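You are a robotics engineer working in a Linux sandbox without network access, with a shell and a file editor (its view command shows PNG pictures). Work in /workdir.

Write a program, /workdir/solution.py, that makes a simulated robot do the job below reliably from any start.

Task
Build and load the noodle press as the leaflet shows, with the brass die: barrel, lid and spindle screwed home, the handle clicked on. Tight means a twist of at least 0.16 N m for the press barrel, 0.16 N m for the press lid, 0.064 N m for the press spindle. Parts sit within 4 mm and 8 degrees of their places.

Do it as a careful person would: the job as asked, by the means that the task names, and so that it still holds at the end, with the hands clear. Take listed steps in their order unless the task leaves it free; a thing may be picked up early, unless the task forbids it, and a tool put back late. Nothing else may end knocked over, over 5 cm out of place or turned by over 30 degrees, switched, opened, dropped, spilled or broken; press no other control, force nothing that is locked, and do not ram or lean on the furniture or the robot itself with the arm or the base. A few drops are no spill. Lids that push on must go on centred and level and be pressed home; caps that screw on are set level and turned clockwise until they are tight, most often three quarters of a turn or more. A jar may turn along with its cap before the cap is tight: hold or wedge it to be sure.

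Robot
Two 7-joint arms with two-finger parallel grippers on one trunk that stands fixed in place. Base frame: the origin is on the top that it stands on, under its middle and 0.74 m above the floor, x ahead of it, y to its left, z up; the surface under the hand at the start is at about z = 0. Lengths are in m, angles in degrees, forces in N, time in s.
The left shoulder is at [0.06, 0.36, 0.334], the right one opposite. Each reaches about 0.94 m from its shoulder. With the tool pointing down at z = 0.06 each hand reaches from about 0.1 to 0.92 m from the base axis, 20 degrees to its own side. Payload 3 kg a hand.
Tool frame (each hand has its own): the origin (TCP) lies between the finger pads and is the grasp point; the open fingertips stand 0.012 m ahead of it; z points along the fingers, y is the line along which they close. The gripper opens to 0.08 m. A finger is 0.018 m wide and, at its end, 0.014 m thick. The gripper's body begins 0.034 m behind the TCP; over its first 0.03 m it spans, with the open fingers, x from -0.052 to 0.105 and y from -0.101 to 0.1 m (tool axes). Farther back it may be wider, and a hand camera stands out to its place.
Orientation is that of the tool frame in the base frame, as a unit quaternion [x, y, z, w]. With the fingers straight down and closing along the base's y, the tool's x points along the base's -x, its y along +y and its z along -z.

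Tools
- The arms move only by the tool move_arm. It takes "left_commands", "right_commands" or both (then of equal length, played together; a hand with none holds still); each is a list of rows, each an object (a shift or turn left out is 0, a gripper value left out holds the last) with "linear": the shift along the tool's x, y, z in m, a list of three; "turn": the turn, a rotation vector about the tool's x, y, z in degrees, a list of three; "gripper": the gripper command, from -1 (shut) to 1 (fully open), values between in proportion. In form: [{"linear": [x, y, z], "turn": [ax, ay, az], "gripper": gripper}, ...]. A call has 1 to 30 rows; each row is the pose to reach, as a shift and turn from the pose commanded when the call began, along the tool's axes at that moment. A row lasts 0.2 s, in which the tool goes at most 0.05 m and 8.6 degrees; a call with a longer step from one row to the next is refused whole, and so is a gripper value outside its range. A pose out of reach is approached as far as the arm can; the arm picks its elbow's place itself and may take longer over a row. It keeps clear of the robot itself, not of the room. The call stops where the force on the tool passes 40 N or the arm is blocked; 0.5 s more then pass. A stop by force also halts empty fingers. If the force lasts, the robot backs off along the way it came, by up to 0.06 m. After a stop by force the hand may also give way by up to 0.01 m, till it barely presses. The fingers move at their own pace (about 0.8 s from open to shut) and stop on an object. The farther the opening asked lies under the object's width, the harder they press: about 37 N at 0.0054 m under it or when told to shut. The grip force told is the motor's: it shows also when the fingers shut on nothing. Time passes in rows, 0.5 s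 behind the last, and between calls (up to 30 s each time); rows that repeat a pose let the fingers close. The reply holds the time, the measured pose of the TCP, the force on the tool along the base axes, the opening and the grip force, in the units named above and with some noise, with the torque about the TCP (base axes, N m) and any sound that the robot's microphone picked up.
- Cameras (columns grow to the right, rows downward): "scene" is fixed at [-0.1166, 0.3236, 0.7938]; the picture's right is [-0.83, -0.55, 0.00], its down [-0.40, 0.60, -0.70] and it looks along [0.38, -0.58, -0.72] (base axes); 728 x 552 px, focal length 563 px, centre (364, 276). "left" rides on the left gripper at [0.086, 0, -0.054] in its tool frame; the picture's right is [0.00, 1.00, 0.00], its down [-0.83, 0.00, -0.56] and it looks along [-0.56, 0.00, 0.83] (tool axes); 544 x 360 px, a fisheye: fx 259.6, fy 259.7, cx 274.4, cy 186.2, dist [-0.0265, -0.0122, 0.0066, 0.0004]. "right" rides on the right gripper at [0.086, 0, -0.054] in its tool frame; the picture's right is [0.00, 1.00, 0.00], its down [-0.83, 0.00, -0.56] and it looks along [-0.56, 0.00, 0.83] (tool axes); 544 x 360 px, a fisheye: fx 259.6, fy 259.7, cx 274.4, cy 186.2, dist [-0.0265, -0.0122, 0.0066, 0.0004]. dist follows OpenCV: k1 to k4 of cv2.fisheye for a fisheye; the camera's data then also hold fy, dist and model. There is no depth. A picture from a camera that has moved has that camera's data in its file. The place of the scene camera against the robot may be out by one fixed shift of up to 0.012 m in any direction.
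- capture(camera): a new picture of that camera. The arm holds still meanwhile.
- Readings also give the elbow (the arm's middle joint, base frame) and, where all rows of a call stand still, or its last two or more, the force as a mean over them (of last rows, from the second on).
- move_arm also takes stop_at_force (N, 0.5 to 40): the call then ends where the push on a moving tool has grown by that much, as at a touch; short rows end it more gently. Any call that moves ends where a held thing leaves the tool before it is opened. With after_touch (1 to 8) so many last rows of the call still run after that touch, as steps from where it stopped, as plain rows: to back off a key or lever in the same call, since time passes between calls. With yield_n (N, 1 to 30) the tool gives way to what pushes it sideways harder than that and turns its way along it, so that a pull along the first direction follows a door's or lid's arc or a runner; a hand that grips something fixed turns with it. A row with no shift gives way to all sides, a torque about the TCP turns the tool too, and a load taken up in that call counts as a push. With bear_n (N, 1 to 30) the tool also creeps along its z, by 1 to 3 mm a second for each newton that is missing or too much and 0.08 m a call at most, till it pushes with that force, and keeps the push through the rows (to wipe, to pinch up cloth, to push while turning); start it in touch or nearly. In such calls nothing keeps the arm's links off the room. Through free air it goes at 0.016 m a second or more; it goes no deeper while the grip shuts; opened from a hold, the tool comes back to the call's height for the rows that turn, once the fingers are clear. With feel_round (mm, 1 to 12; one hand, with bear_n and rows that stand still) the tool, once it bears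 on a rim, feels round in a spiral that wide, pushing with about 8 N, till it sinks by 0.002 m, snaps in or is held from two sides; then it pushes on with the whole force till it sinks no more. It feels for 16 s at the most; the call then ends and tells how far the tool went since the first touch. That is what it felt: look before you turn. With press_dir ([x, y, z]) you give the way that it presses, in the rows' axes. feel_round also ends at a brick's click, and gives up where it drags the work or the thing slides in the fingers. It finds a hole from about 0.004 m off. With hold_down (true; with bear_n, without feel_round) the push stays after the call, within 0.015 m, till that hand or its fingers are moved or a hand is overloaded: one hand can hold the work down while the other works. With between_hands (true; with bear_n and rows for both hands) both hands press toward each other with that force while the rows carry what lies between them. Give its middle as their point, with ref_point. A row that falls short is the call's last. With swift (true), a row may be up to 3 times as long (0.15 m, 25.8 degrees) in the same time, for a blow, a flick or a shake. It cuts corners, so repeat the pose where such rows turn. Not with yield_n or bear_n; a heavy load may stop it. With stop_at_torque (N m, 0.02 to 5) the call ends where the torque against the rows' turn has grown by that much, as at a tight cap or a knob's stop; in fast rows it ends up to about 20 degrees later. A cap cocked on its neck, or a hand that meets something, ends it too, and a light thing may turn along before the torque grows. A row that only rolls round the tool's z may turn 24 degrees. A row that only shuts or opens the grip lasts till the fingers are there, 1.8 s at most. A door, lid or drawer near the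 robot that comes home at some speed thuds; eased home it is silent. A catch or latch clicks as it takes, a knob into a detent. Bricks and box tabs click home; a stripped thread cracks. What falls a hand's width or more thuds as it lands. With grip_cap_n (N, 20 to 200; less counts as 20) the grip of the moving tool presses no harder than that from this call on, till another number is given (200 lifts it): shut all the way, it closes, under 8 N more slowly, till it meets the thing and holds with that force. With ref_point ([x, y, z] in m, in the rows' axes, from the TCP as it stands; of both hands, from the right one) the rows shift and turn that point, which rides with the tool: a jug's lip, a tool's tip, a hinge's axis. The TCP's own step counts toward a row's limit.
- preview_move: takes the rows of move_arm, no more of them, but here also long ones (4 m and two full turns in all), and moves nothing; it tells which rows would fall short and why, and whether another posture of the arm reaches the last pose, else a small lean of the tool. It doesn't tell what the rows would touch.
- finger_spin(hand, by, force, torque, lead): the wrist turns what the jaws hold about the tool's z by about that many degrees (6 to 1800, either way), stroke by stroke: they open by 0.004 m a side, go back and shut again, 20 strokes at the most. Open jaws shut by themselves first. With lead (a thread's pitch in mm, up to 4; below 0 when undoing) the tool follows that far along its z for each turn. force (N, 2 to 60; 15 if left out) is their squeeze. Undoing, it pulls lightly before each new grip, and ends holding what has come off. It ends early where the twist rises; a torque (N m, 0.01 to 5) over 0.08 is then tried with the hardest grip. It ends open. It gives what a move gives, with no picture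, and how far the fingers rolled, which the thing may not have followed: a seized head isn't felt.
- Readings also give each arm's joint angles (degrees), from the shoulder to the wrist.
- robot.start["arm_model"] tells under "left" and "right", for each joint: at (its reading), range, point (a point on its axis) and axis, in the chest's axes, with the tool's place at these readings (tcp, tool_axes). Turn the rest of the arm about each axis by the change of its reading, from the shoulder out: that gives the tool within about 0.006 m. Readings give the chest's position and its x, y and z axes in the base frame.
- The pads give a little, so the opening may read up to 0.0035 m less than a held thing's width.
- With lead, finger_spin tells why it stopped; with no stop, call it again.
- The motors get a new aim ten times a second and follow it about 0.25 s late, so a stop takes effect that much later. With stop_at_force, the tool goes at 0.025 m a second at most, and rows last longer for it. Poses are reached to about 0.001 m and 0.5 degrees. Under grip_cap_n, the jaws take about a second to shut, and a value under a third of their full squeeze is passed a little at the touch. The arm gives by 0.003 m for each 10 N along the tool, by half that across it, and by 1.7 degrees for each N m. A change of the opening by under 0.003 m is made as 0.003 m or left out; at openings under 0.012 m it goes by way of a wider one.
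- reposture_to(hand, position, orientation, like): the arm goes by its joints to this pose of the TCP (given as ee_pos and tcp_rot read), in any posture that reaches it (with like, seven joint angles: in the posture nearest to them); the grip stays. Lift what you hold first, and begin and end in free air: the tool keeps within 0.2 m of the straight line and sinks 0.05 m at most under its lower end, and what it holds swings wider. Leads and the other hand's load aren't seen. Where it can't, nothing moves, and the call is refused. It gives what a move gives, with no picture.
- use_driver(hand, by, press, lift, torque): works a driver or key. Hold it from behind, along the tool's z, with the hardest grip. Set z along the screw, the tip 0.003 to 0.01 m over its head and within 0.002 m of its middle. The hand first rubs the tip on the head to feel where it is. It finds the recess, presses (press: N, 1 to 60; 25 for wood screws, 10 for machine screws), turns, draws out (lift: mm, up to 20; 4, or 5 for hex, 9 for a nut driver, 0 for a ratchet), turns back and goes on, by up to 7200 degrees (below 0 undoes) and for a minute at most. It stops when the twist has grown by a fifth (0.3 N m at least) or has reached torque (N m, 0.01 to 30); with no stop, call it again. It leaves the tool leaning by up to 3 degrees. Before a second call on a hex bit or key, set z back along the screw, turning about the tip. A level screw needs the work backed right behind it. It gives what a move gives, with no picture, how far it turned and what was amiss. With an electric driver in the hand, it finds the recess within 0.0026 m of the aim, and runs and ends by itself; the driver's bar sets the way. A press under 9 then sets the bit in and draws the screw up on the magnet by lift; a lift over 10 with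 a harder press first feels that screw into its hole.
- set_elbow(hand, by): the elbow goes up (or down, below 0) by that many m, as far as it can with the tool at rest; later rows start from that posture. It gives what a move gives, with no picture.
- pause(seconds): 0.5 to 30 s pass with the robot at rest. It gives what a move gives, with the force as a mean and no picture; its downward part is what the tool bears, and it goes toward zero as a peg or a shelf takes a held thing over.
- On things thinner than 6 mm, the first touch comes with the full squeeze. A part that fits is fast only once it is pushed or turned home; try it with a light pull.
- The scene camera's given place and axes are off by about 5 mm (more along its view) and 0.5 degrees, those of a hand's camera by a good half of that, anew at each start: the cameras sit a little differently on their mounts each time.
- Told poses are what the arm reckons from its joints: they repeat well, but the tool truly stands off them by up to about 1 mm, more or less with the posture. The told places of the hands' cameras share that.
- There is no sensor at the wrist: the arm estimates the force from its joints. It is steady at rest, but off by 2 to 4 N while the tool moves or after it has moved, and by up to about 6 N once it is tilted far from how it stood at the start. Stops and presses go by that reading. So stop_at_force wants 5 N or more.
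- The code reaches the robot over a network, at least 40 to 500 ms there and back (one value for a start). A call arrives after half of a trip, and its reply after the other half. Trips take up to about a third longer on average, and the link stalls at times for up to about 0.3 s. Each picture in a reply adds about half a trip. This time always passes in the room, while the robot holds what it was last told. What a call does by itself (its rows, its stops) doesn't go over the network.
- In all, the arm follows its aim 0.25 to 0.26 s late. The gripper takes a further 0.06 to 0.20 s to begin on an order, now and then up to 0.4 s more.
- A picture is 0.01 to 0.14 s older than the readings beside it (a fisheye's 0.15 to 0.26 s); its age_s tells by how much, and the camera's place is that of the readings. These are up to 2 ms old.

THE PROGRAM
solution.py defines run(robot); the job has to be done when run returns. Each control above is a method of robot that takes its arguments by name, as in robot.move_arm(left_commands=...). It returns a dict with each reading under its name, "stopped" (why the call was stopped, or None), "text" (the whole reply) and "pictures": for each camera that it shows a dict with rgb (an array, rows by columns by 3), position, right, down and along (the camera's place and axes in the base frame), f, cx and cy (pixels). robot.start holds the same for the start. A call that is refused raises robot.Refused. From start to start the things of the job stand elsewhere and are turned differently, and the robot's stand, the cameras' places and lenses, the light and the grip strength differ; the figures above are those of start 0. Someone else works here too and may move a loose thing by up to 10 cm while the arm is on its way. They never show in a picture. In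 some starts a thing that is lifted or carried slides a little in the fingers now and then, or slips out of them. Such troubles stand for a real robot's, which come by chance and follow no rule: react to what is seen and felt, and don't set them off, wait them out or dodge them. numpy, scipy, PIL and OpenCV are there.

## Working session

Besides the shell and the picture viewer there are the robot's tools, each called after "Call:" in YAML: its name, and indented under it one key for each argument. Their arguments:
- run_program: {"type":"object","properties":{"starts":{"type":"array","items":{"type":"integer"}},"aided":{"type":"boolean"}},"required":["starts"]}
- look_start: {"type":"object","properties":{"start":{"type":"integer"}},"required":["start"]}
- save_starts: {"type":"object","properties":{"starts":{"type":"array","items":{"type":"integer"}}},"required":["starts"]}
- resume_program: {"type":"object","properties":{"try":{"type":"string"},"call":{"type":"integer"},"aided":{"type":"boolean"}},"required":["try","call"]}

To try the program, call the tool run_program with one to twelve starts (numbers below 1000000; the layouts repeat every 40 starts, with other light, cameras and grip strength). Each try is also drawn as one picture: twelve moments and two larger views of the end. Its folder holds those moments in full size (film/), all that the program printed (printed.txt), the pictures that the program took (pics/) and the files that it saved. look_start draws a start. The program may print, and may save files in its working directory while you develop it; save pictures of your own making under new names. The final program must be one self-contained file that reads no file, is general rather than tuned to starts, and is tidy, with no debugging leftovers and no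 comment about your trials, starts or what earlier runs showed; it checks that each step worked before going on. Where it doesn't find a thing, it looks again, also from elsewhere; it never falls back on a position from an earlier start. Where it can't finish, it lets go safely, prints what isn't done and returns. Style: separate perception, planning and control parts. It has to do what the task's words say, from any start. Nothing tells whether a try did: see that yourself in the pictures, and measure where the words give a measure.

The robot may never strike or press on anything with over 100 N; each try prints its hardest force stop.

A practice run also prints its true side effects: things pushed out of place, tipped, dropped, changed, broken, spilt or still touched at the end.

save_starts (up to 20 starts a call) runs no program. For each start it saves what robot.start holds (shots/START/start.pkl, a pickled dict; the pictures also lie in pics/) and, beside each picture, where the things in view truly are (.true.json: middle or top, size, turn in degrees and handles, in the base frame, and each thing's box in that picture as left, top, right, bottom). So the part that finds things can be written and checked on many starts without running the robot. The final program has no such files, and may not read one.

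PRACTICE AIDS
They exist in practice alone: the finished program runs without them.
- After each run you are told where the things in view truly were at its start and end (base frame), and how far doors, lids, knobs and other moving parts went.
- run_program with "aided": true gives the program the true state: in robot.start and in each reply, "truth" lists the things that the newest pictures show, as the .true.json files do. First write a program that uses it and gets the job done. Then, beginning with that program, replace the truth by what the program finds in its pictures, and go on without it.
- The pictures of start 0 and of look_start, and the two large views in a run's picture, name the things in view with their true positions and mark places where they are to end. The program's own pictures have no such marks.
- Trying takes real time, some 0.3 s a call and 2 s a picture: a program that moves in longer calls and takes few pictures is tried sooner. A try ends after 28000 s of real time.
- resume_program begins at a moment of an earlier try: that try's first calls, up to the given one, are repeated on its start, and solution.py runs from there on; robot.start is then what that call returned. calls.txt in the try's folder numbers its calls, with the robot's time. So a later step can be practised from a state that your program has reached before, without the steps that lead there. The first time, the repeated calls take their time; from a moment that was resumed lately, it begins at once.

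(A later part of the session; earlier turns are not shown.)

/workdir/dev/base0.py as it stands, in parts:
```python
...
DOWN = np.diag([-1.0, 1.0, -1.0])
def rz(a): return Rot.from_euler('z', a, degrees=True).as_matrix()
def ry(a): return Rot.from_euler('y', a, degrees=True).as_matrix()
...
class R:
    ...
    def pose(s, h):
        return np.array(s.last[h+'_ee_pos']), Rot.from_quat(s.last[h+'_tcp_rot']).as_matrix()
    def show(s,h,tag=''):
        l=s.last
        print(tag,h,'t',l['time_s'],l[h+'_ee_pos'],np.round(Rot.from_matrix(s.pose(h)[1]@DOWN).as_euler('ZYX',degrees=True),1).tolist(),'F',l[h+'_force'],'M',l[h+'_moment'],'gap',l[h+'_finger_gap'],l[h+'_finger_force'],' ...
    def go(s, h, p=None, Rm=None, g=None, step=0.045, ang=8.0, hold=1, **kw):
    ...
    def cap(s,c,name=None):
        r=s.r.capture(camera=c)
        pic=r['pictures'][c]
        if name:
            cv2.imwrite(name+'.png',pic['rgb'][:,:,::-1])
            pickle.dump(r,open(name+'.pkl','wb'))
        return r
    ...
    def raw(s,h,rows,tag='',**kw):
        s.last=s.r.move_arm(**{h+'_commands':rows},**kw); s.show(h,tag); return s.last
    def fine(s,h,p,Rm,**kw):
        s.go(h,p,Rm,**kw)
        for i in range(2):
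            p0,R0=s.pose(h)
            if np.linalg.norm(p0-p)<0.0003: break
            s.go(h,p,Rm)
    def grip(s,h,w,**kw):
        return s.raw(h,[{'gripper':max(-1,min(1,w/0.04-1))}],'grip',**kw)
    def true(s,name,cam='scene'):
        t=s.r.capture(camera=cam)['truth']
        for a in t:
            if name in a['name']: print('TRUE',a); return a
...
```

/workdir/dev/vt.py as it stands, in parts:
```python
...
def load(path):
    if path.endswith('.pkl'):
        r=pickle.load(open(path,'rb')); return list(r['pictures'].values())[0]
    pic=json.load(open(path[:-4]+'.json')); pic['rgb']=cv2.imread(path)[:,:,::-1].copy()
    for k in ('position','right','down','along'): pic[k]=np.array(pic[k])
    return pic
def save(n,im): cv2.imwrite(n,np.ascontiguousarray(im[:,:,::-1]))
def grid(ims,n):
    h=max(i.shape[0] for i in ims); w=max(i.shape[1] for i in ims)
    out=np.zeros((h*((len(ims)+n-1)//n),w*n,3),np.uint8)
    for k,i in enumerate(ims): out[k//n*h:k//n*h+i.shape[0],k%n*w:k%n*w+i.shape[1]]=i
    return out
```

```bash
cd /workdir; d=$(ls -d runs/* | tail -1); cut -c1-250 $d/printed.txt; cat $d/calls.txt | tail -2;  python3 -c "
import sys; sys.path.insert(0,'dev')
from vt import *
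d='$d/'
save('v/a.png',grid([load(d+f'die{i}.pkl')['rgb'][::-1,::-1] for i in range(9)],3))
"
```

```text
 right t 1.5 [0.3991, -0.6002, 0.3499] [0.0, 0.0, 0.0] F [1.1, 0.0, -0.4] M [-0.06, 0.05, -0.12] gap 0.0799 0.1 STOP None {}
 left t 3.4 [0.3495, -0.0998, 0.33] [0.1, -0.1, -0.0] F [0.5, -0.7, -0.1] M [-0.01, -0.1, -0.1] gap 0.0799 0.0 STOP None {}
hold left t 4.3 [0.35, -0.0996, 0.3301] [0.1, 0.0, 0.0] F [0.6, -0.7, -0.1] M [-0.03, -0.08, -0.11] gap 0.0799 0.1 STOP None {}
hold left t 5.3 [0.35, -0.0997, 0.3302] [0.1, 0.0, 0.0] F [0.6, -0.6, -0.1] M [-0.04, -0.08, -0.11] gap 0.0799 0.1 STOP None {}
hold left t 6.2 [0.35, -0.0997, 0.3301] [0.1, 0.0, 0.0] F [0.6, -0.7, 0.0] M [-0.02, -0.09, -0.11] gap 0.0799 0.0 STOP None {}
x0.0003 left t 7.2 [0.35, -0.0996, 0.3301] [0.1, 0.0, 0.0] F [0.6, -0.7, -0.1] M [-0.03, -0.09, -0.11] gap 0.0799 0.0 STOP None {}
x0.0003 left t 8.1 [0.3488, -0.1005, 0.3299] [0.1, 0.0, 0.0] F [0.5, -0.7, 0.1] M [-0.08, -0.01, -0.06] gap 0.0799 0.1 STOP None {}
x-0.0003 left t 9.1 [0.3489, -0.1004, 0.3299] [0.1, 0.0, 0.0] F [0.6, -0.8, 0.2] M [-0.08, 0.0, -0.07] gap 0.0799 0.1 STOP None {}
x0.0006 left t 10.1 [0.3489, -0.1004, 0.3299] [0.1, 0.0, 0.0] F [0.6, -0.8, 0.2] M [-0.07, 0.01, -0.06] gap 0.0799 0.1 STOP None {}
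x-0.001 left t 11.0 [0.3501, -0.0997, 0.3299] [0.1, 0.0, 0.0] F [0.8, -0.5, 0.4] M [-0.02, -0.25, 0.06] gap 0.0799 0.0 STOP None {}
x0.002 left t 12.0 [0.3482, -0.0997, 0.3299] [0.1, 0.0, 0.0] F [1.0, -0.6, 0.3] M [0.01, -0.06, -0.03] gap 0.0799 0.0 STOP None {}
x-0.002 left t 13.0 [0.3496, -0.0999, 0.3299] [0.1, 0.0, 0.0] F [1.0, -0.3, 0.2] M [-0.14, -0.12, -0.01] gap 0.0799 0.1 STOP None {}
rx0.3 left t 13.9 [0.3495, -0.0999, 0.33] [0.1, 0.0, 0.0] F [1.0, -0.2, 0.2] M [-0.15, -0.11, -0.02] gap 0.0799 0.1 STOP None {}
rx0.3 left t 14.9 [0.3495, -0.0996, 0.3298] [0.1, 0.2, -0.7] F [0.4, -0.3, 0.3] M [-0.24, -0.06, 0.06] gap 0.0799 0.0 STOP None {}
rx-0.3 left t 15.8 [0.3496, -0.0998, 0.33] [0.1, 0.2, -0.7] F [0.4, -0.3, 0.3] M [-0.25, -0.07, 0.06] gap 0.0799 0.0 STOP None {}
rx-0.3 left t 16.8 [0.3498, -0.1002, 0.3303] [0.1, 0.0, 0.0] F [0.0, 0.0, 0.1] M [-0.05, -0.04, -0.04] gap 0.0799 0.1 STOP None {}
x0.04 left t 18.1 [0.3099, -0.0998, 0.3299] [0.1, 0.0, 0.0] F [0.3, 0.6, -0.5] M [-0.15, -0.13, 0.13] gap 0.0799 0.0 STOP None {}
x-0.04 left t 19.5 [0.3501, -0.1001, 0.33] [0.1, 0.0, 0.0] F [-1.6, -0.5, 0.4] M [-0.16, -0.25, -0.01] gap 0.0799 0.1 STOP None {}
x0.04 left t 20.9 [0.3103, -0.1001, 0.3303] [0.1, 0.0, 0.0] F [-0.2, 0.1, -0.4] M [0.04, -0.2, -0.12] gap 0.0799 0.0 STOP None {}
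x-0.04 left t 22.3 [0.3503, -0.1, 0.3306] [0.2, 0.0, 0.0] F [0.5, 0.3, -0.2] M [-0.19, -0.14, -0.03] gap 0.0799 0.1 STOP None {}
 left t 25.6 [0.2495, -0.0, 0.1993] [-90.2, -0.2, 0.2] F [0.0, 0.1, 0.9] M [-0.11, -0.29, 0.21] gap 0.0799 0.0 STOP None {}
 left t 28.6 [0.1342, 0.0543, 0.1209] [-170.2, -0.4, -0.4] F [1.1, 0.5, -0.9] M [0.03, -0.03, -0.03] gap 0.0799 0.0 STOP None {}
 left t 30.3 [0.1349, 0.0543, 0.04] [-170.0, 0.2, 0.1] F [0.3, -0.2, -0.9] M [-0.06, -0.27, 0.08] gap 0.0651 0.0 STOP None {}
 left t 31.5 [0.1333, 0.0545, 0.04] [-170.1, 0.2, 0.2] F [0.9, -0.8, -0.6] M [0.1, -0.13, 0.15] gap 0.0651 0.0 STOP None {}
 left t 32.6 [0.1341, 0.0535, 0.0401] [-169.6, 0.0, -0.3] F [0.6, -0.2, 0.2] M [-0.06, -0.11, 0.06] gap 0.0651 0.0 STOP None {}
 left t 35.3 [0.134, 0.0538, 0.0122] [-170.0, -0.4, -0.2] F [0.1, -0.4, -0.9] M [-0.07, -0.27, 0.2] gap 0.0651 0.1 STOP stopped in row 1 (left hand): the force on the tool passed its limit at 40 N (the readings are from after the stop); the commanded
 left t 36.6 [0.1344, 0.0535, 0.0145] [-170.0, -0.5, -0.0] F [0.1, -0.3, -1.2] M [0.01, -0.06, -0.09] gap 0.0651 0.1 STOP None {'stops so far': '1, the hardest at 40 N'}
grip left t 38.5 [0.1342, 0.0536, 0.0143] [-170.0, -0.6, -0.2] F [0.1, -0.2, -1.0] M [0.02, -0.07, -0.11] gap 0.0432 36.9 STOP None {'stops so far': '1, the hardest at 40 N'}
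 left t 40.7 [0.1335, 0.0554, 0.1495] [-170.0, 0.1, -0.1] F [-0.1, 0.7, -1.6] M [-0.02, 0.03, -0.22] gap 0.0432 37.1 STOP None {'stops so far': '1, the hardest at 40 N'}
TRUE {'name': 'brass vermicelli die', 'centre': [0.134, 0.055, 0.143], 'size': [0.044, 0.044, 0.014], 'yaw': -128.0, 'tilt': 1, 'foot_top_z': [0.135, 0.15]}
 left t 43.9 [0.3095, -0.1603, 0.1534] [-120.1, -0.3, -0.0] F [0.3, 0.0, -1.6] M [0.02, -0.12, 0.01] gap 0.0432 36.8 STOP None {'stops so far': '1, the hardest at 40 N'}
 left t 45.7 [0.3089, -0.1599, 0.0975] [-120.1, -0.3, -0.0] F [0.3, -0.5, -2.6] M [0.11, -0.15, 0.07] gap 0.0432 37.1 STOP None {'stops so far': '1, the hardest at 40 N'}
 left t 46.9 [0.3088, -0.1599, 0.097] [-119.6, 0.3, 0.2] F [0.6, -0.2, -2.7] M [-0.05, -0.28, 0.09] gap 0.0432 36.9 STOP None {'stops so far': '1, the hardest at 40 N'}
TRUE {'name': 'brass vermicelli die', 'centre': [0.308, -0.16, 0.09], 'size': [0.044, 0.044, 0.014], 'yaw': -77.0, 'tilt': 1, 'foot_top_z': [0.082, 0.097]}
 left t 49.2 [0.3101, -0.1598, 0.0842] [-120.1, 0.3, 0.2] F [-0.3, -0.6, -2.1] M [0.05, -0.05, 0.01] gap 0.0432 36.8 STOP stopped in row 1 (left hand): the force on the tool passed its limit at 40 N (the readings are from after the stop); the command
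TRUE {'name': 'brass vermicelli die', 'centre': [0.31, -0.16, 0.077], 'size': [0.044, 0.044, 0.014], 'yaw': -78.0, 'tilt': 0, 'foot_top_z': [0.07, 0.085]}
grip left t 51.2 [0.3103, -0.1599, 0.0846] [-120.1, 0.3, 0.2] F [-0.3, -0.8, -0.7] M [-0.03, -0.1, 0.04] gap 0.0602 0.0 STOP None {'stops so far': '2, the hardest at 40 N'}
 left t 52.6 [0.3089, -0.1594, 0.1515] [-120.1, -0.3, 0.2] F [0.6, -1.0, -0.5] M [-0.11, -0.1, 0.06] gap 0.0602 0.0 STOP None {'stops so far': '2, the hardest at 40 N'}
TRUE {'name': 'brass vermicelli die', 'centre': [0.31, -0.16, 0.074], 'size': [0.044, 0.044, 0.014], 'yaw': -78.0, 'tilt': 0, 'foot_top_z': [0.067, 0.081]}
47 52.9 s capture
48 53.2 s capture
```

View /workdir/v/a.png

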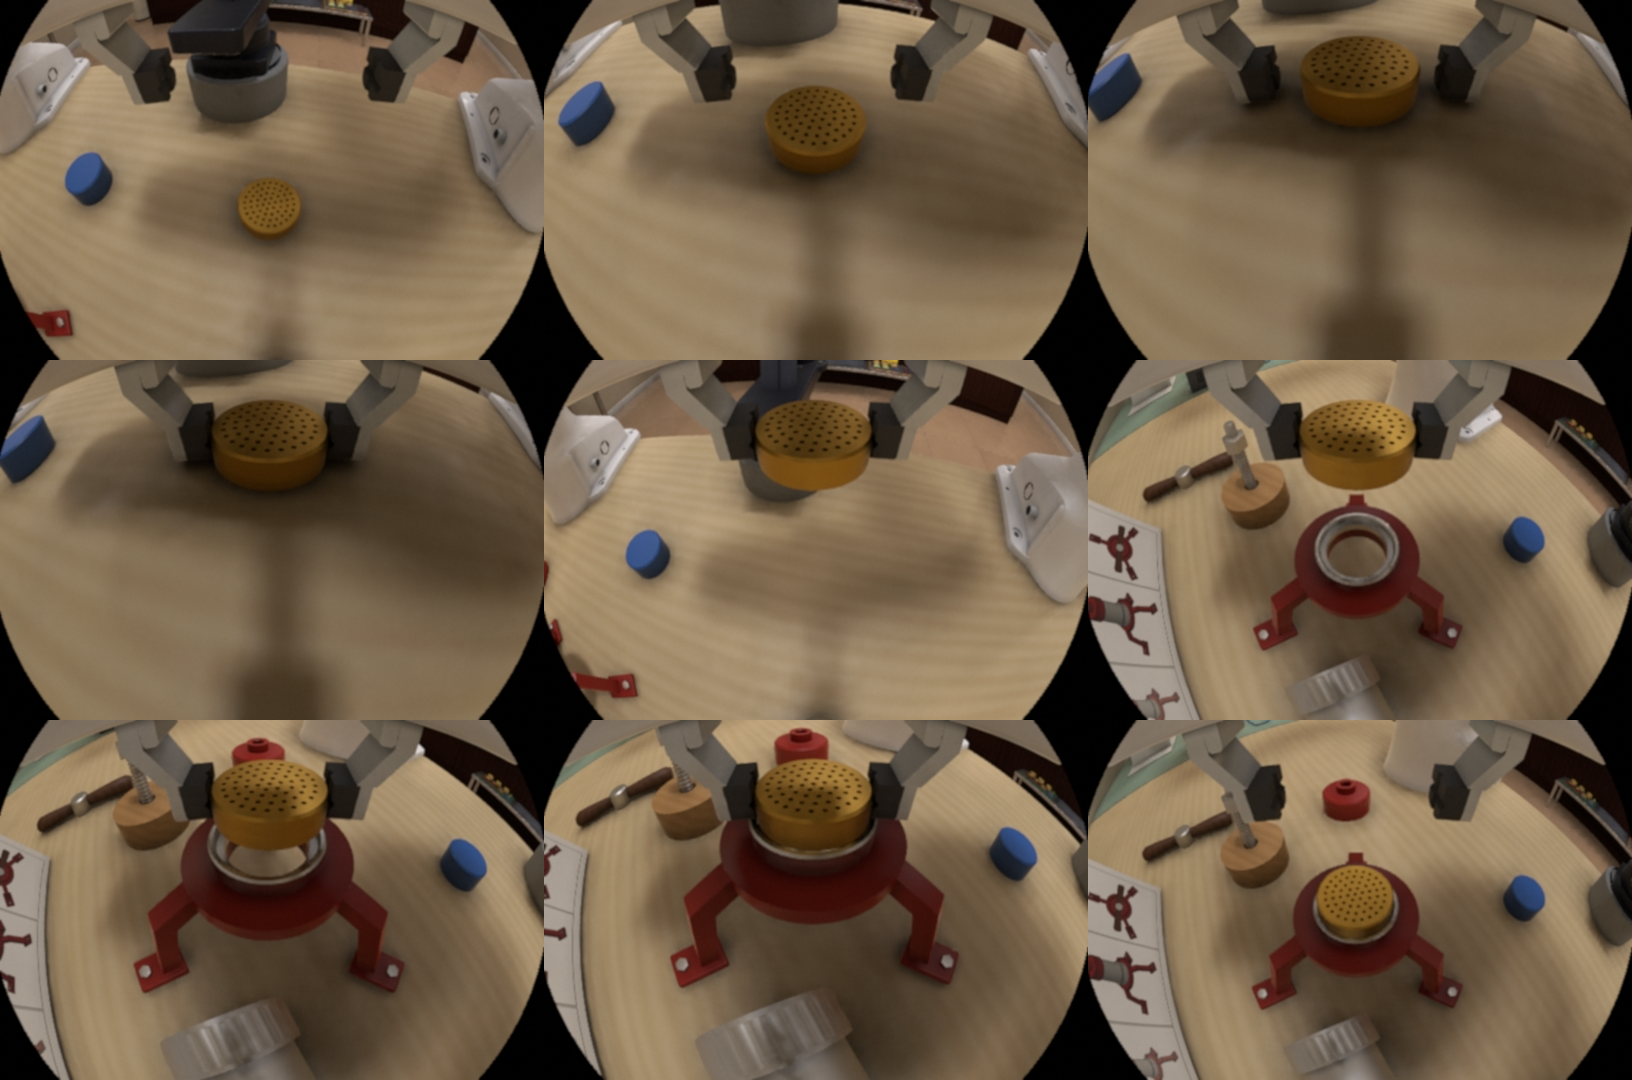

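```bash
cd /workdir; cat >> dev/base0.py <<'EOF'
def touch(r,h,dist,force=6,step=0.001,dirn=None,**kw):
    p0,R0=r.pose(h); d=R0.T@np.array([0,0,-1.0]) if dirn is None else np.array(dirn,float)
    done=0
    while done<dist-1e-6:
        n=min(30,int(np.ceil((dist-done)/step)))
        x=r.raw(h,[{'linear':(d*step*i).tolist()} for i in range(1,n+1)],'touch',stop_at_force=force,**kw)
        if x['stopped']: return True
        done+=n*step
    return False
S=np.array([0.3095,-0.1598,0.0])
EOF
cat dev/base0.py > solution.py; cat >> solution.py <<'EOF'
def run(robot):
    r=R(robot); h='left'
    r.last=robot.pause(seconds=0.5)
    B=np.array([0.367,-0.062,0.0])
    Rm=rz(-94)@DOWN
    r.go(h,B+[0,0,0.15],Rm,g=1); r.cap(h,'b0')
    r.go(h,B+[0,0,0.07],Rm); r.cap(h,'b1')
    r.go(h,B+[0,0,0.030],Rm,stop_at_force=8,step=0.004)
    r.grip(h,0); r.cap(h,'b2')
    r.go(h,B+[0,0,0.14],Rm); r.true('barrel',h)
    B=np.array([0.22,0.0,0.0]); Rm=rz(-180)@DOWN
    r.go(h,B+[0,0,0.14],Rm)
    r.go(h,B+[0,0,0.04],Rm); touch(r,h,0.02)
    r.grip(h,0.08)
    r.go(h,B+[0,0,0.14],Rm); t=r.true('barrel',h)
    r.go(h,B+[0,0,0.14],rz(-90)@DOWN); r.cap(h,'b3')
    r.go(h,B+[0.1,0,0.14],DOWN); r.cap(h,'b4');t=r.true('barrel',h)
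    a=np.radians(t['yaw']); u=np.array([np.cos(a),np.sin(a),0]); P=np.array(t['centre'])+u*0.028; P[2]=0.028
    Rm=rz(t['yaw'])@ry(45)@DOWN
    r.go(h,P-Rm[:,2]*0.1,Rm); r.cap(h,'b5')
    r.go(h,P-Rm[:,2]*0.03,Rm); r.cap(h,'b6')
    r.go(h,P,Rm,stop_at_force=10,step=0.003)
    r.grip(h,0); r.cap(h,'b7')
    r.go(h,P+[0,0,0.15],Rm); r.true('barrel',h)
    Rm=ry(-42)@DOWN
    r.go(h,[0.43,-0.04,0.18],Rm); r.true('barrel',h); r.cap(h,'b8')
    r.go(h,[0.43,-0.04,0.085],Rm); touch(r,h,0.03); r.true('barrel',h); r.cap(h,'b9')
    r.grip(h,0.08)
    r.raw(h,[{'linear':[0,0,-0.04]},{'linear':[0,0,-0.08]}])
    t=r.true('barrel',h); r.cap(h,'b10')
    r.go(h,[0.43,-0.04,0.18],DOWN); r.cap(h,'b11')
EOF
```

```text
(no output)
```

Call:
resume_program:
  try: "runs/004_start0"
  call: 46
  aided: true

```text
start 0: the program ran to its end; ended at 114 s after 43 calls; force stops 2, the hardest at 40 N; side effects: none; picture: runs/005_start0/film.png
truly, at the start (base frame, m): brass vermicelli die middle [0.134, 0.054, 0.007], turned -128.0 degrees; rice dough roll middle [0.38, 0.066, 0.034], turned 111.0 degrees; press piston middle [0.14, -0.108, 0.012], turned 167.0 degrees; press barrel middle [0.367, -0.062, 0.027], turned 86.0 degrees; press lid middle [0.225, -0.331, 0.019], turned 156.0 degrees; press spindle middle [0.353, -0.299, 0.056], turned -58.0 degrees; press handle middle [0.439, -0.402, 0.012], turned 172.0 degrees; leaflet middle [0.583, -0.124, 0.133], turned -91.0 degrees; dough saucer middle [0.38, 0.066, 0.007], turned 111.0 degrees; spindle block middle [0.353, -0.299, 0.015], turned 122.0 degrees
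truly, at the end (base frame, m): brass vermicelli die middle [0.31, -0.16, 0.074], turned -78.0 degrees; rice dough roll middle [0.38, 0.066, 0.034], turned 111.0 degrees; press piston middle [0.14, -0.108, 0.012], turned 167.0 degrees; press barrel middle [0.426, -0.041, 0.046], turned -180.0 degrees; press lid middle [0.225, -0.331, 0.019], turned 156.0 degrees; press spindle middle [0.353, -0.299, 0.056], turned -58.0 degrees; press handle middle [0.439, -0.402, 0.012], turned 172.0 degrees; leaflet middle [0.583, -0.124, 0.133], turned -91.0 degrees; dough saucer middle [0.38, 0.066, 0.007], turned 111.0 degrees; steel ribbon die middle [0.26, 0.08, 0.007], turned -90.0 degrees; spindle block middle [0.353, -0.299, 0.015], turned 122.0 degrees; gas knob middle [0.475, 0.33, 0.014], turned -135.0 degrees; inner cap middle [0.39, 0.335, 0.007], turned -90.0 degrees
799 0.0 STOP None {'stops so far': '2, the hardest at 40 N'}
 left t 92.0 [0.2489, -0.0017, 0.0279] [-0.1, 45.4, -0.2] F [1.3, 0.5, -0.4] M [0.2, -0.01, 0.25] gap 0.0799 0.0 STOP None {'stops so far': '2, the hardest at 40 N'}
grip left t 93.9 [0.249, -0.0017, 0.0279] [-0.1, 45.4, -0.2] F [1.2, 0.4, 0.1] M [0.22, -0.03, 0.24] gap 0.05 36.8 STOP None {'stops so far': '2, the hardest at 40 N'}
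 left t 96.1 [0.2482, -0.0011, 0.1782] [-0.2, 44.5, 0.2] F [-1.3, 1.2, -0.6] M [0.07, -0.39, 0.26] gap 0.05 37.0 STOP None {'stops so far': '2, the hardest at 40 N'}
TRUE {'name': 'press barrel', 'centre': [0.219, -0.001, 0.177], 'size': [0.058, 0.058, 0.092], 'yaw': -4.0, 'tilt': 92, 'foot_top_z': [0.146, 0.208]}
 left t 101.7 [0.4298, -0.0389, 0.1791] [-0.1, -41.5, 0.1] F [0.5, -0.5, -3.4] M [-0.29, -0.32, -0.07] gap 0.05 37.2 STOP None {'stops so far': '2, the hardest at 40 N'}
TRUE {'name': 'press barrel', 'centre': [0.428, -0.04, 0.151], 'size': [0.058, 0.058, 0.092], 'yaw': -180.0, 'tilt': 6, 'foot_top_z': [0.102, 0.2]}
 left t 104.1 [0.4306, -0.0405, 0.0843] [0.1, -42.1, -0.1] F [0.9, -0.6, -2.7] M [-0.35, -0.4, 0.08] gap 0.05 37.0 STOP None {'stops so far': '2, the hardest at 40 N'}
touch left t 107.0 [0.431, -0.0405, 0.0771] [0.2, -42.3, 0.0] F [0.7, -1.0, -1.2] M [-0.19, -0.46, 0.06] gap 0.05 37.2 STOP stopped in row 11 (left hand): the force on the tool changed by as much as was asked; the commanded pose now lies on the row's line, as far along as the tool got {'stops so far': '2, the hardest at 40 N', 'stopped in row 11 (left hand)': "the force on the tool changed by as much as was asked; the commanded pose now lies on the row's line, as far along as the tool got"}
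TRUE {'name': 'press barrel', 'centre': [0.43, -0.041, 0.049], 'size': [0.058, 0.058, 0.092], 'yaw': -180.0, 'tilt': 5, 'foot_top_z': [0.0, 0.097]}
grip left t 109.2 [0.431, -0.0405, 0.077] [0.2, -42.3, 0.0] F [0.7, -1.2, -0.1] M [-0.22, -0.43, 0.03] gap 0.0799 0.0 STOP None {'stops so far': '2, the hardest at 40 N'}
 left t 110.3 [0.3768, -0.0407, 0.1358] [0.1, -42.3, -0.1] F [1.3, -1.7, -0.2] M [-0.04, -0.36, -0.13] gap 0.0799 0.1 STOP None {'stops so far': '2, the hardest at 40 N'}
TRUE {'name': 'press barrel', 'centre': [0.426, -0.041, 0.046], 'size': [0.058, 0.058, 0.092], 'yaw': -180.0, 'tilt': 0, 'foot_top_z': [0.0, 0.092]}
 left t 113.3 [0.4299, -0.0391, 0.1805] [0.1, 0.0, -0.1] F [1.0, -0.7, -0.9] M [-0.11, 0.01, -0.03] gap 0.0799 0.2 STOP None {'stops so far': '2, the hardest at 40 N'}
```

```bash
cd /workdir; d=$(ls -d runs/* | tail -1); cut -c1-220 $d/printed.txt; cat $d/calls.txt | tail -2;  python3 -c "
import sys; sys.path.insert(0,'dev')
from vt import *
d='$d/'
save('v/a.png',grid([load(d+f'b{i}.pkl')['rgb'][::-1,::-1] for i in range(12)],3))
"
```

```text
 left t 55.6 [0.3666, -0.062, 0.1503] [-93.7, 0.3, -0.2] F [0.6, -0.5, 0.7] M [-0.04, -0.13, 0.1] gap 0.0799 0.0 STOP None {'stops so far': '2, the hardest at 40 N'}
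 left t 57.4 [0.3671, -0.062, 0.0705] [-94.1, 0.0, 0.2] F [-0.1, -1.6, 0.0] M [0.07, -0.16, 0.06] gap 0.0799 0.1 STOP None {'stops so far': '2, the hardest at 40 N'}
 left t 60.9 [0.3671, -0.0621, 0.0296] [-94.1, 0.0, 0.2] F [-0.1, -1.6, 0.0] M [0.14, -0.02, 0.08] gap 0.0799 0.0 STOP None {'stops so far': '2, the hardest at 40 N'}
grip left t 62.8 [0.3672, -0.062, 0.0297] [-94.1, 0.0, 0.2] F [0.2, -1.5, 0.1] M [0.15, 0.01, 0.1] gap 0.05 36.8 STOP None {'stops so far': '2, the hardest at 40 N'}
 left t 64.7 [0.3669, -0.0615, 0.1396] [-93.6, -0.3, -0.4] F [1.5, -1.3, -2.6] M [0.06, -0.04, -0.1] gap 0.05 36.8 STOP None {'stops so far': '2, the hardest at 40 N'}
TRUE {'name': 'press barrel', 'centre': [0.366, -0.062, 0.137], 'size': [0.058, 0.058, 0.092], 'yaw': 79.0, 'tilt': 93, 'foot_top_z': [0.106, 0.169]}
 left t 68.3 [0.2202, 0.0004, 0.1398] [179.8, 0.1, -0.1] F [0.4, -0.1, -1.7] M [-0.01, -0.04, 0.08] gap 0.05 36.4 STOP None {'stops so far': '2, the hardest at 40 N'}
 left t 69.9 [0.2208, 0.0006, 0.0405] [179.8, 0.1, -0.1] F [-0.3, 0.0, -2.2] M [-0.09, -0.07, 0.15] gap 0.05 36.7 STOP None {'stops so far': '2, the hardest at 40 N'}
touch left t 73.1 [0.2207, -0.0009, 0.0304] [179.8, 0.1, -0.1] F [0.2, 0.3, -2.2] M [-0.13, -0.16, 0.05] gap 0.05 36.4 STOP stopped in row 12 (left hand): the force on the tool changed by as much as was asked; the comman
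grip left t 74.9 [0.2203, 0.0001, 0.0301] [179.8, 0.1, -0.1] F [0.4, -0.2, 0.0] M [-0.01, 0.04, 0.1] gap 0.0799 0.0 STOP None {'stops so far': '2, the hardest at 40 N'}
 left t 76.5 [0.22, 0.0003, 0.1399] [-179.7, 0.3, 0.1] F [0.8, -0.2, -1.3] M [-0.05, -0.13, 0.07] gap 0.0799 0.0 STOP None {'stops so far': '2, the hardest at 40 N'}
TRUE {'name': 'press barrel', 'centre': [0.221, -0.001, 0.027], 'size': [0.058, 0.058, 0.092], 'yaw': 0.0, 'tilt': 93, 'foot_top_z': [-0.004, 0.059]}
 left t 80.2 [0.22, -0.0, 0.14] [-90.2, 0.1, -0.4] F [0.2, 0.6, -0.1] M [-0.21, -0.03, -0.04] gap 0.0799 0.1 STOP None {'stops so far': '2, the hardest at 40 N'}
 left t 84.0 [0.3204, -0.0007, 0.1398] [0.1, -0.1, -0.0] F [-1.2, 0.0, -0.1] M [-0.24, -0.23, 0.08] gap 0.0799 0.0 STOP None {'stops so far': '2, the hardest at 40 N'}
TRUE {'name': 'press barrel', 'centre': [0.221, -0.001, 0.027], 'size': [0.058, 0.058, 0.092], 'yaw': 0.0, 'tilt': 93, 'foot_top_z': [-0.004, 0.059]}
 left t 86.9 [0.32, -0.0005, 0.0989] [-0.3, 45.0, -0.4] F [0.4, 0.5, 0.6] M [-0.04, -0.12, 0.31] gap 0.0799 0.0 STOP None {'stops so far': '2, the hardest at 40 N'}
 left t 88.7 [0.2699, -0.0006, 0.0495] [0.1, 44.9, 0.3] F [-0.3, 1.8, 0.4] M [0.13, -0.25, 0.33] gap 0.0799 0.0 STOP None {'stops so far': '2, the hardest at 40 N'}
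 left t 92.0 [0.2489, -0.0017, 0.0279] [-0.1, 45.4, -0.2] F [1.3, 0.5, -0.4] M [0.2, -0.01, 0.25] gap 0.0799 0.0 STOP None {'stops so far': '2, the hardest at 40 N'}
grip left t 93.9 [0.249, -0.0017, 0.0279] [-0.1, 45.4, -0.2] F [1.2, 0.4, 0.1] M [0.22, -0.03, 0.24] gap 0.05 36.8 STOP None {'stops so far': '2, the hardest at 40 N'}
 left t 96.1 [0.2482, -0.0011, 0.1782] [-0.2, 44.5, 0.2] F [-1.3, 1.2, -0.6] M [0.07, -0.39, 0.26] gap 0.05 37.0 STOP None {'stops so far': '2, the hardest at 40 N'}
TRUE {'name': 'press barrel', 'centre': [0.219, -0.001, 0.177], 'size': [0.058, 0.058, 0.092], 'yaw': -4.0, 'tilt': 92, 'foot_top_z': [0.146, 0.208]}
 left t 101.7 [0.4298, -0.0389, 0.1791] [-0.1, -41.5, 0.1] F [0.5, -0.5, -3.4] M [-0.29, -0.32, -0.07] gap 0.05 37.2 STOP None {'stops so far': '2, the hardest at 40 N'}
TRUE {'name': 'press barrel', 'centre': [0.428, -0.04, 0.151], 'size': [0.058, 0.058, 0.092], 'yaw': -180.0, 'tilt': 6, 'foot_top_z': [0.102, 0.2]}
 left t 104.1 [0.4306, -0.0405, 0.0843] [0.1, -42.1, -0.1] F [0.9, -0.6, -2.7] M [-0.35, -0.4, 0.08] gap 0.05 37.0 STOP None {'stops so far': '2, the hardest at 40 N'}
touch left t 107.0 [0.431, -0.0405, 0.0771] [0.2, -42.3, 0.0] F [0.7, -1.0, -1.2] M [-0.19, -0.46, 0.06] gap 0.05 37.2 STOP stopped in row 11 (left hand): the force on the tool changed by as much as was asked; the comman
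TRUE {'name': 'press barrel', 'centre': [0.43, -0.041, 0.049], 'size': [0.058, 0.058, 0.092], 'yaw': -180.0, 'tilt': 5, 'foot_top_z': [0.0, 0.097]}
grip left t 109.2 [0.431, -0.0405, 0.077] [0.2, -42.3, 0.0] F [0.7, -1.2, -0.1] M [-0.22, -0.43, 0.03] gap 0.0799 0.0 STOP None {'stops so far': '2, the hardest at 40 N'}
 left t 110.3 [0.3768, -0.0407, 0.1358] [0.1, -42.3, -0.1] F [1.3, -1.7, -0.2] M [-0.04, -0.36, -0.13] gap 0.0799 0.1 STOP None {'stops so far': '2, the hardest at 40 N'}
TRUE {'name': 'press barrel', 'centre': [0.426, -0.041, 0.046], 'size': [0.058, 0.058, 0.092], 'yaw': -180.0, 'tilt': 0, 'foot_top_z': [0.0, 0.092]}
 left t 113.3 [0.4299, -0.0391, 0.1805] [0.1, 0.0, -0.1] F [1.0, -0.7, -0.9] M [-0.11, 0.01, -0.03] gap 0.0799 0.2 STOP None {'stops so far': '2, the hardest at 40 N'}
88 113.3 s move_arm
89 113.5 s capture
```

View /workdir/v/a.png

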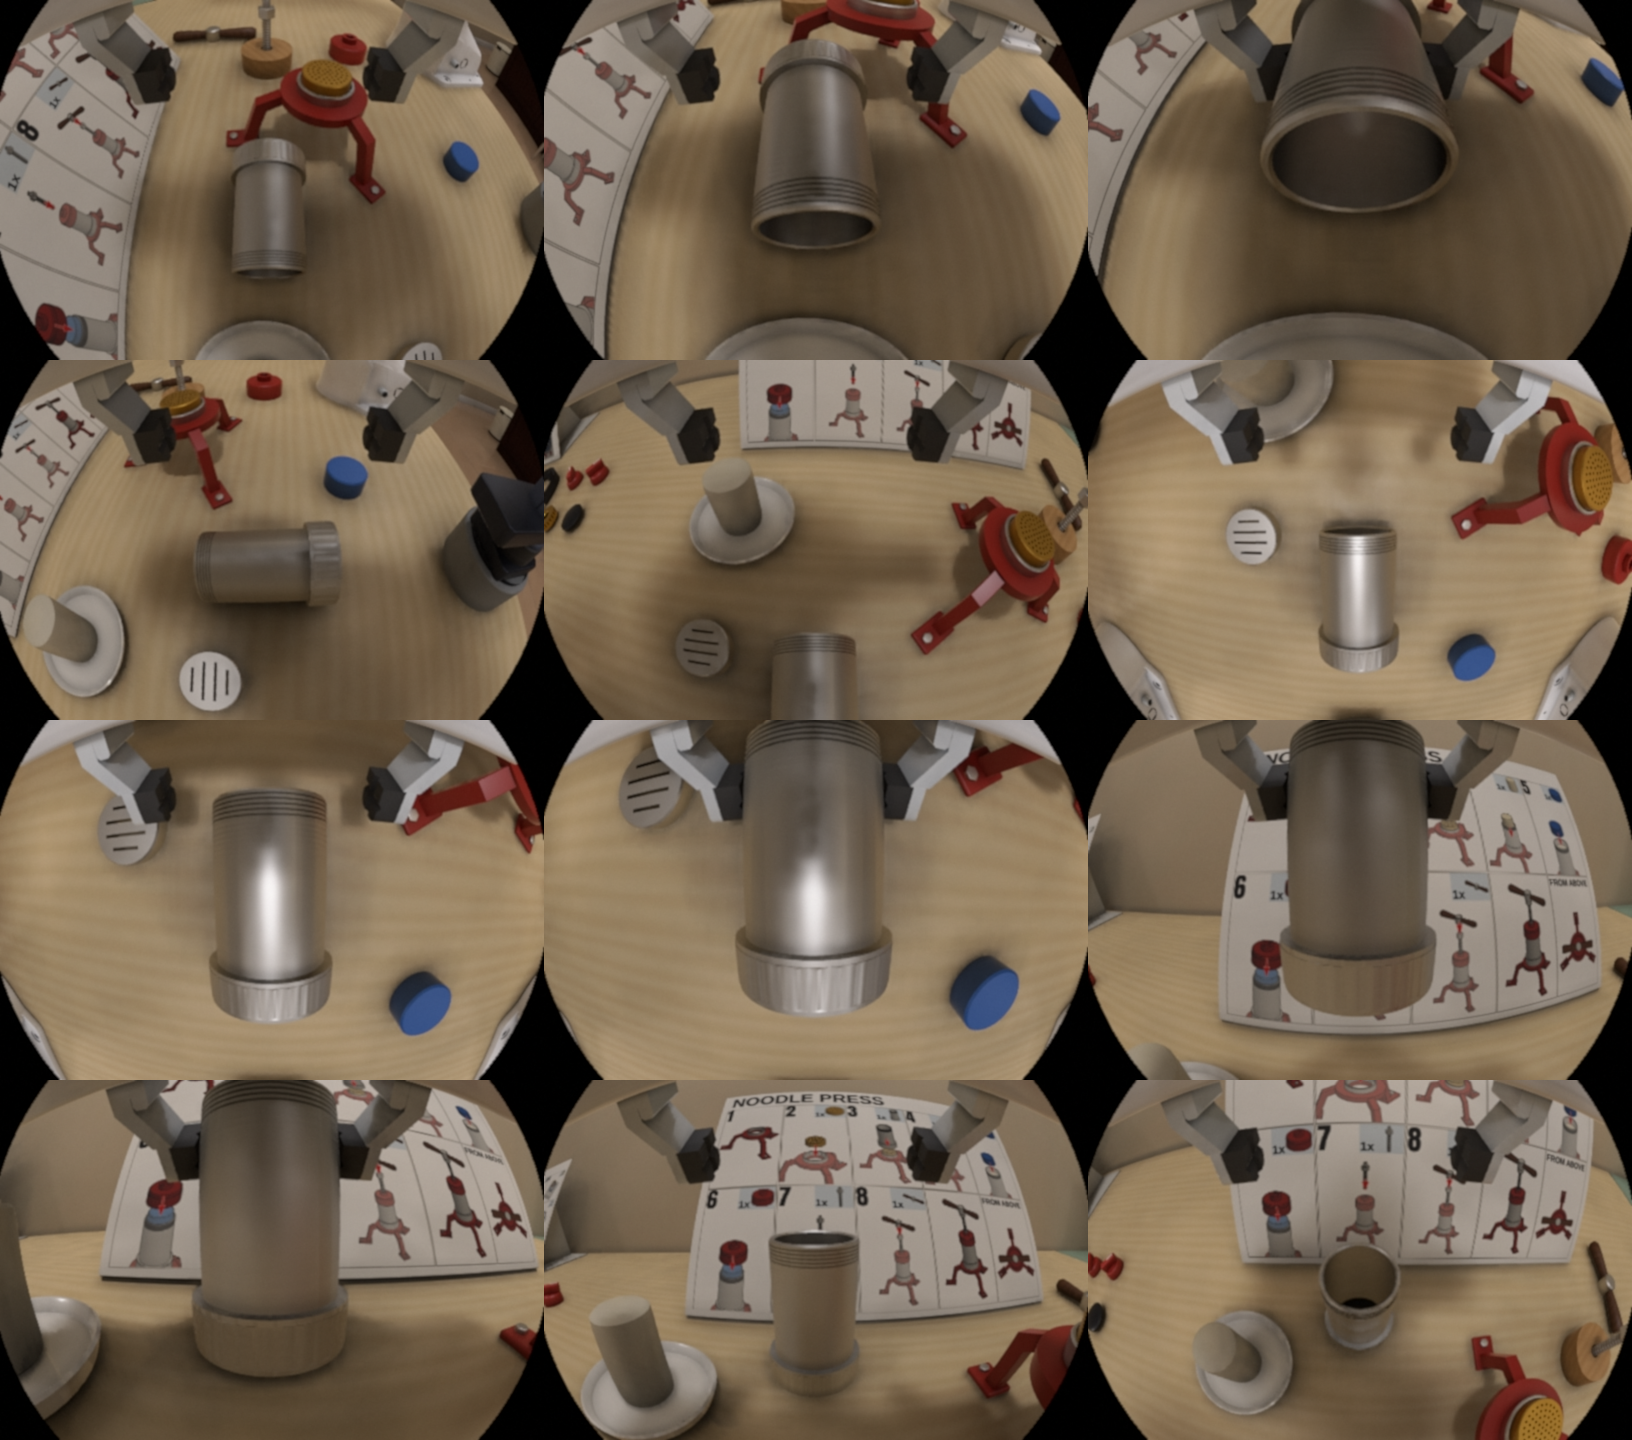

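```bash
cd /workdir; python3 - <<'EOF'
s=open('dev/base0.py').read()
s=s.replace("""k not in('stopped','text',""","""not k.startswith('stopped') and k not in('stops so far','text',""").replace("'STOP',l['stopped'],","'STOP',(l['stopped'] or '')[:200],")
s+='''
def spin(r,h,**kw):
    r.last=r.r.finger_spin(hand=h,**kw); r.show(h,'spin'); print('   q',r.last[h+'_joint angles']); return r.last
'''
open('dev/base0.py','w').write(s)
EOF
cat dev/base0.py > solution.py; cat >> solution.py <<'EOF'
def run(robot):
    r=R(robot); h='left'
    r.last=robot.pause(seconds=0.5)
    B=np.array([0.426,-0.041,0.0])
    Rm=rz(-60)@DOWN
    r.go(h,B+[0,0,0.13],Rm,g=1); r.cap(h,'b0')
    r.go(h,B+[0,0,0.075],Rm); r.grip(h,0); r.grip(h,0.07)
    Rm=rz(0)@DOWN
    r.go(h,B+[0,0,0.075],Rm); r.grip(h,0); r.cap(h,'b1'); r.true('barrel',h)
    r.go(h,B+[0,0,0.2],Rm)
    Rm=rz(0)@DOWN
    r.go(h,S+[0,0,0.2],Rm)
    r.fine(h,S+[0,0,0.16],Rm); r.cap(h,'b2'); r.true('barrel',h)
    touch(r,h,0.04); r.cap(h,'b3'); r.true('barrel',h)
    print(r.last['text'])
    x=spin(r,h,by=90,force=20,torque=0.25,lead=2); print(x['text']); r.true('barrel',h); r.cap(h,'b4')
    for i in range(4):
        x=spin(r,h,by=180,force=20,torque=0.25,lead=2); r.true('barrel',h); r.cap(h,f'b{5+i}')
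EOF
```

```text
(no output)
```

Call:
resume_program:
  try: "runs/005_start0"
  call: 88
  aided: true

```text
start 0: the program ran to its end; ended at 233 s after 35 calls; force stops 0; side effects: none; picture: runs/006_start0/film.png
truly, at the start (base frame, m): brass vermicelli die middle [0.134, 0.054, 0.007], turned -128.0 degrees; rice dough roll middle [0.38, 0.066, 0.034], turned 111.0 degrees; press piston middle [0.14, -0.108, 0.012], turned 167.0 degrees; press barrel middle [0.367, -0.062, 0.027], turned 86.0 degrees; press lid middle [0.225, -0.331, 0.019], turned 156.0 degrees; press spindle middle [0.353, -0.299, 0.056], turned -58.0 degrees; press handle middle [0.439, -0.402, 0.012], turned 172.0 degrees; leaflet middle [0.583, -0.124, 0.133], turned -91.0 degrees; dough saucer middle [0.38, 0.066, 0.007], turned 111.0 degrees; spindle block middle [0.353, -0.299, 0.015], turned 122.0 degrees
truly, at the end (base frame, m): rice dough roll middle [0.38, 0.066, 0.034], turned 111.0 degrees; press piston middle [0.14, -0.108, 0.012], turned 167.0 degrees; press barrel middle [0.31, -0.16, 0.108], turned -173.0 degrees; press lid middle [0.225, -0.331, 0.019], turned 156.0 degrees; press spindle middle [0.353, -0.299, 0.056], turned -58.0 degrees; press handle middle [0.439, -0.402, 0.012], turned 172.0 degrees; spindle block middle [0.353, -0.299, 0.015], turned 122.0 degrees; dough saucer middle [0.38, 0.066, 0.007], turned 111.0 degrees; leaflet middle [0.583, -0.124, 0.133], turned -91.0 degrees; steel ribbon die middle [0.26, 0.08, 0.007], turned -90.0 degrees
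s: 147.4
left_ee_pos: [0.3099, -0.1597, 0.1426]
left_tcp_rot: [0.708, 0.706, -0.001, -0.002]
left_force: [0.6, 0.2, -0.9]
left_mean force: [1.1, 0.18, -0.96]
left_moment: [-0.1, -0.11, 0.09]
left_finger_gap: 0.064
left_finger_force: 0.1
left_joint angles: [66.3, 20.4, -2.0, 121.5, 1.3, 38.3, -26.6]
left_elbow: [0.1381, 0.1887, 0.6012]
right_ee_pos: [0.3992, -0.5996, 0.3498]
right_tcp_rot: [0.0, 1.0, 0.0, 0.0]
right_force: [0.6, -0.4, -0.8]
right_mean force: [0.45, -0.33, -0.92]
right_moment: [0.02, -0.07, -0.03]
right_finger_gap: 0.0799
right_finger_force: 0.2
right_joint angles: [-26.4, -24.1, -8.2, 140.6, -3.7, 63.3, -32.2]
right_elbow: [0.0059, -0.346, 0.656]
chest position: [0.0001, 0.0001, 0.334]
chest axes: [[1.0, 0.0, 0.0], [0.0, 1.0, 0.0], [0.0, 0.0, 1.0]]
stops so far: 2, the hardest at 40 N
fingers rolled: 90.0
strokes: 2
TRUE {'name': 'press barrel', 'centre': [0.31, -0.16, 0.113], 'size': [0.058, 0.058, 0.092], 'yaw': 90.0, 'tilt': 0, 'foot_top_z': [0.067, 0.159]}
spin left t 157.1 [0.3108, -0.159, 0.1421] [90.0, -0.2, 0.0] F [0.9, -1.6, 0.6] M [-0.01, -0.12, 0.02] gap 0.064 0.1 STOP  {'fingers rolled': 180.0, 'strokes': 2}
   q [21.5, 28.0, 43.5, 120.3, -28.7, 42.4, -186.5]
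TRUE {'name': 'press barrel', 'centre': [0.31, -0.16, 0.112], 'size': [0.058, 0.058, 0.092], 'yaw': -90.0, 'tilt': 0, 'foot_top_z': [0.066, 0.158]}
spin left t 183.9 [0.3108, -0.1594, 0.1405] [90.0, -0.2, 0.1] F [-0.4, -2.5, -0.3] M [0.16, -0.29, 0.06] gap 0.0751 0.0 STOP  {'fingers rolled': 180.0, 'strokes': 3}
   q [17.9, 30.3, 47.4, 119.8, -32.5, 43.8, -184.0]
TRUE {'name': 'press barrel', 'centre': [0.31, -0.16, 0.11], 'size': [0.058, 0.058, 0.092], 'yaw': 90.0, 'tilt': 0, 'foot_top_z': [0.064, 0.156]}
spin left t 208.7 [0.3107, -0.1593, 0.1394] [90.2, -0.2, -0.2] F [1.5, -1.6, 0.6] M [-0.02, 0.09, -0.03] gap 0.064 0.1 STOP  {'fingers rolled': 180.0, 'strokes': 3}
   q [15.3, 32.0, 50.3, 119.7, -35.9, 44.6, -181.7]
TRUE {'name': 'press barrel', 'centre': [0.31, -0.16, 0.109], 'size': [0.058, 0.058, 0.092], 'yaw': -90.0, 'tilt': 0, 'foot_top_z': [0.063, 0.155]}
spin left t 232.2 [0.3108, -0.1594, 0.1392] [-176.0, 0.2, 0.0] F [-1.0, -0.4, 0.0] M [-0.13, -0.07, 0.21] gap 0.0645 0.0 STOP the twist at the wrist rose to the torque asked for {'fingers rolled': 82.0, 'strokes': 3}
   q [28.6, 25.7, 36.1, 120.8, -23.5, 40.3, -95.8]
TRUE {'name': 'press barrel', 'centre': [0.31, -0.16, 0.108], 'size': [0.058, 0.058, 0.092], 'yaw': -173.0, 'tilt': 0, 'foot_top_z': [0.062, 0.154]}
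```

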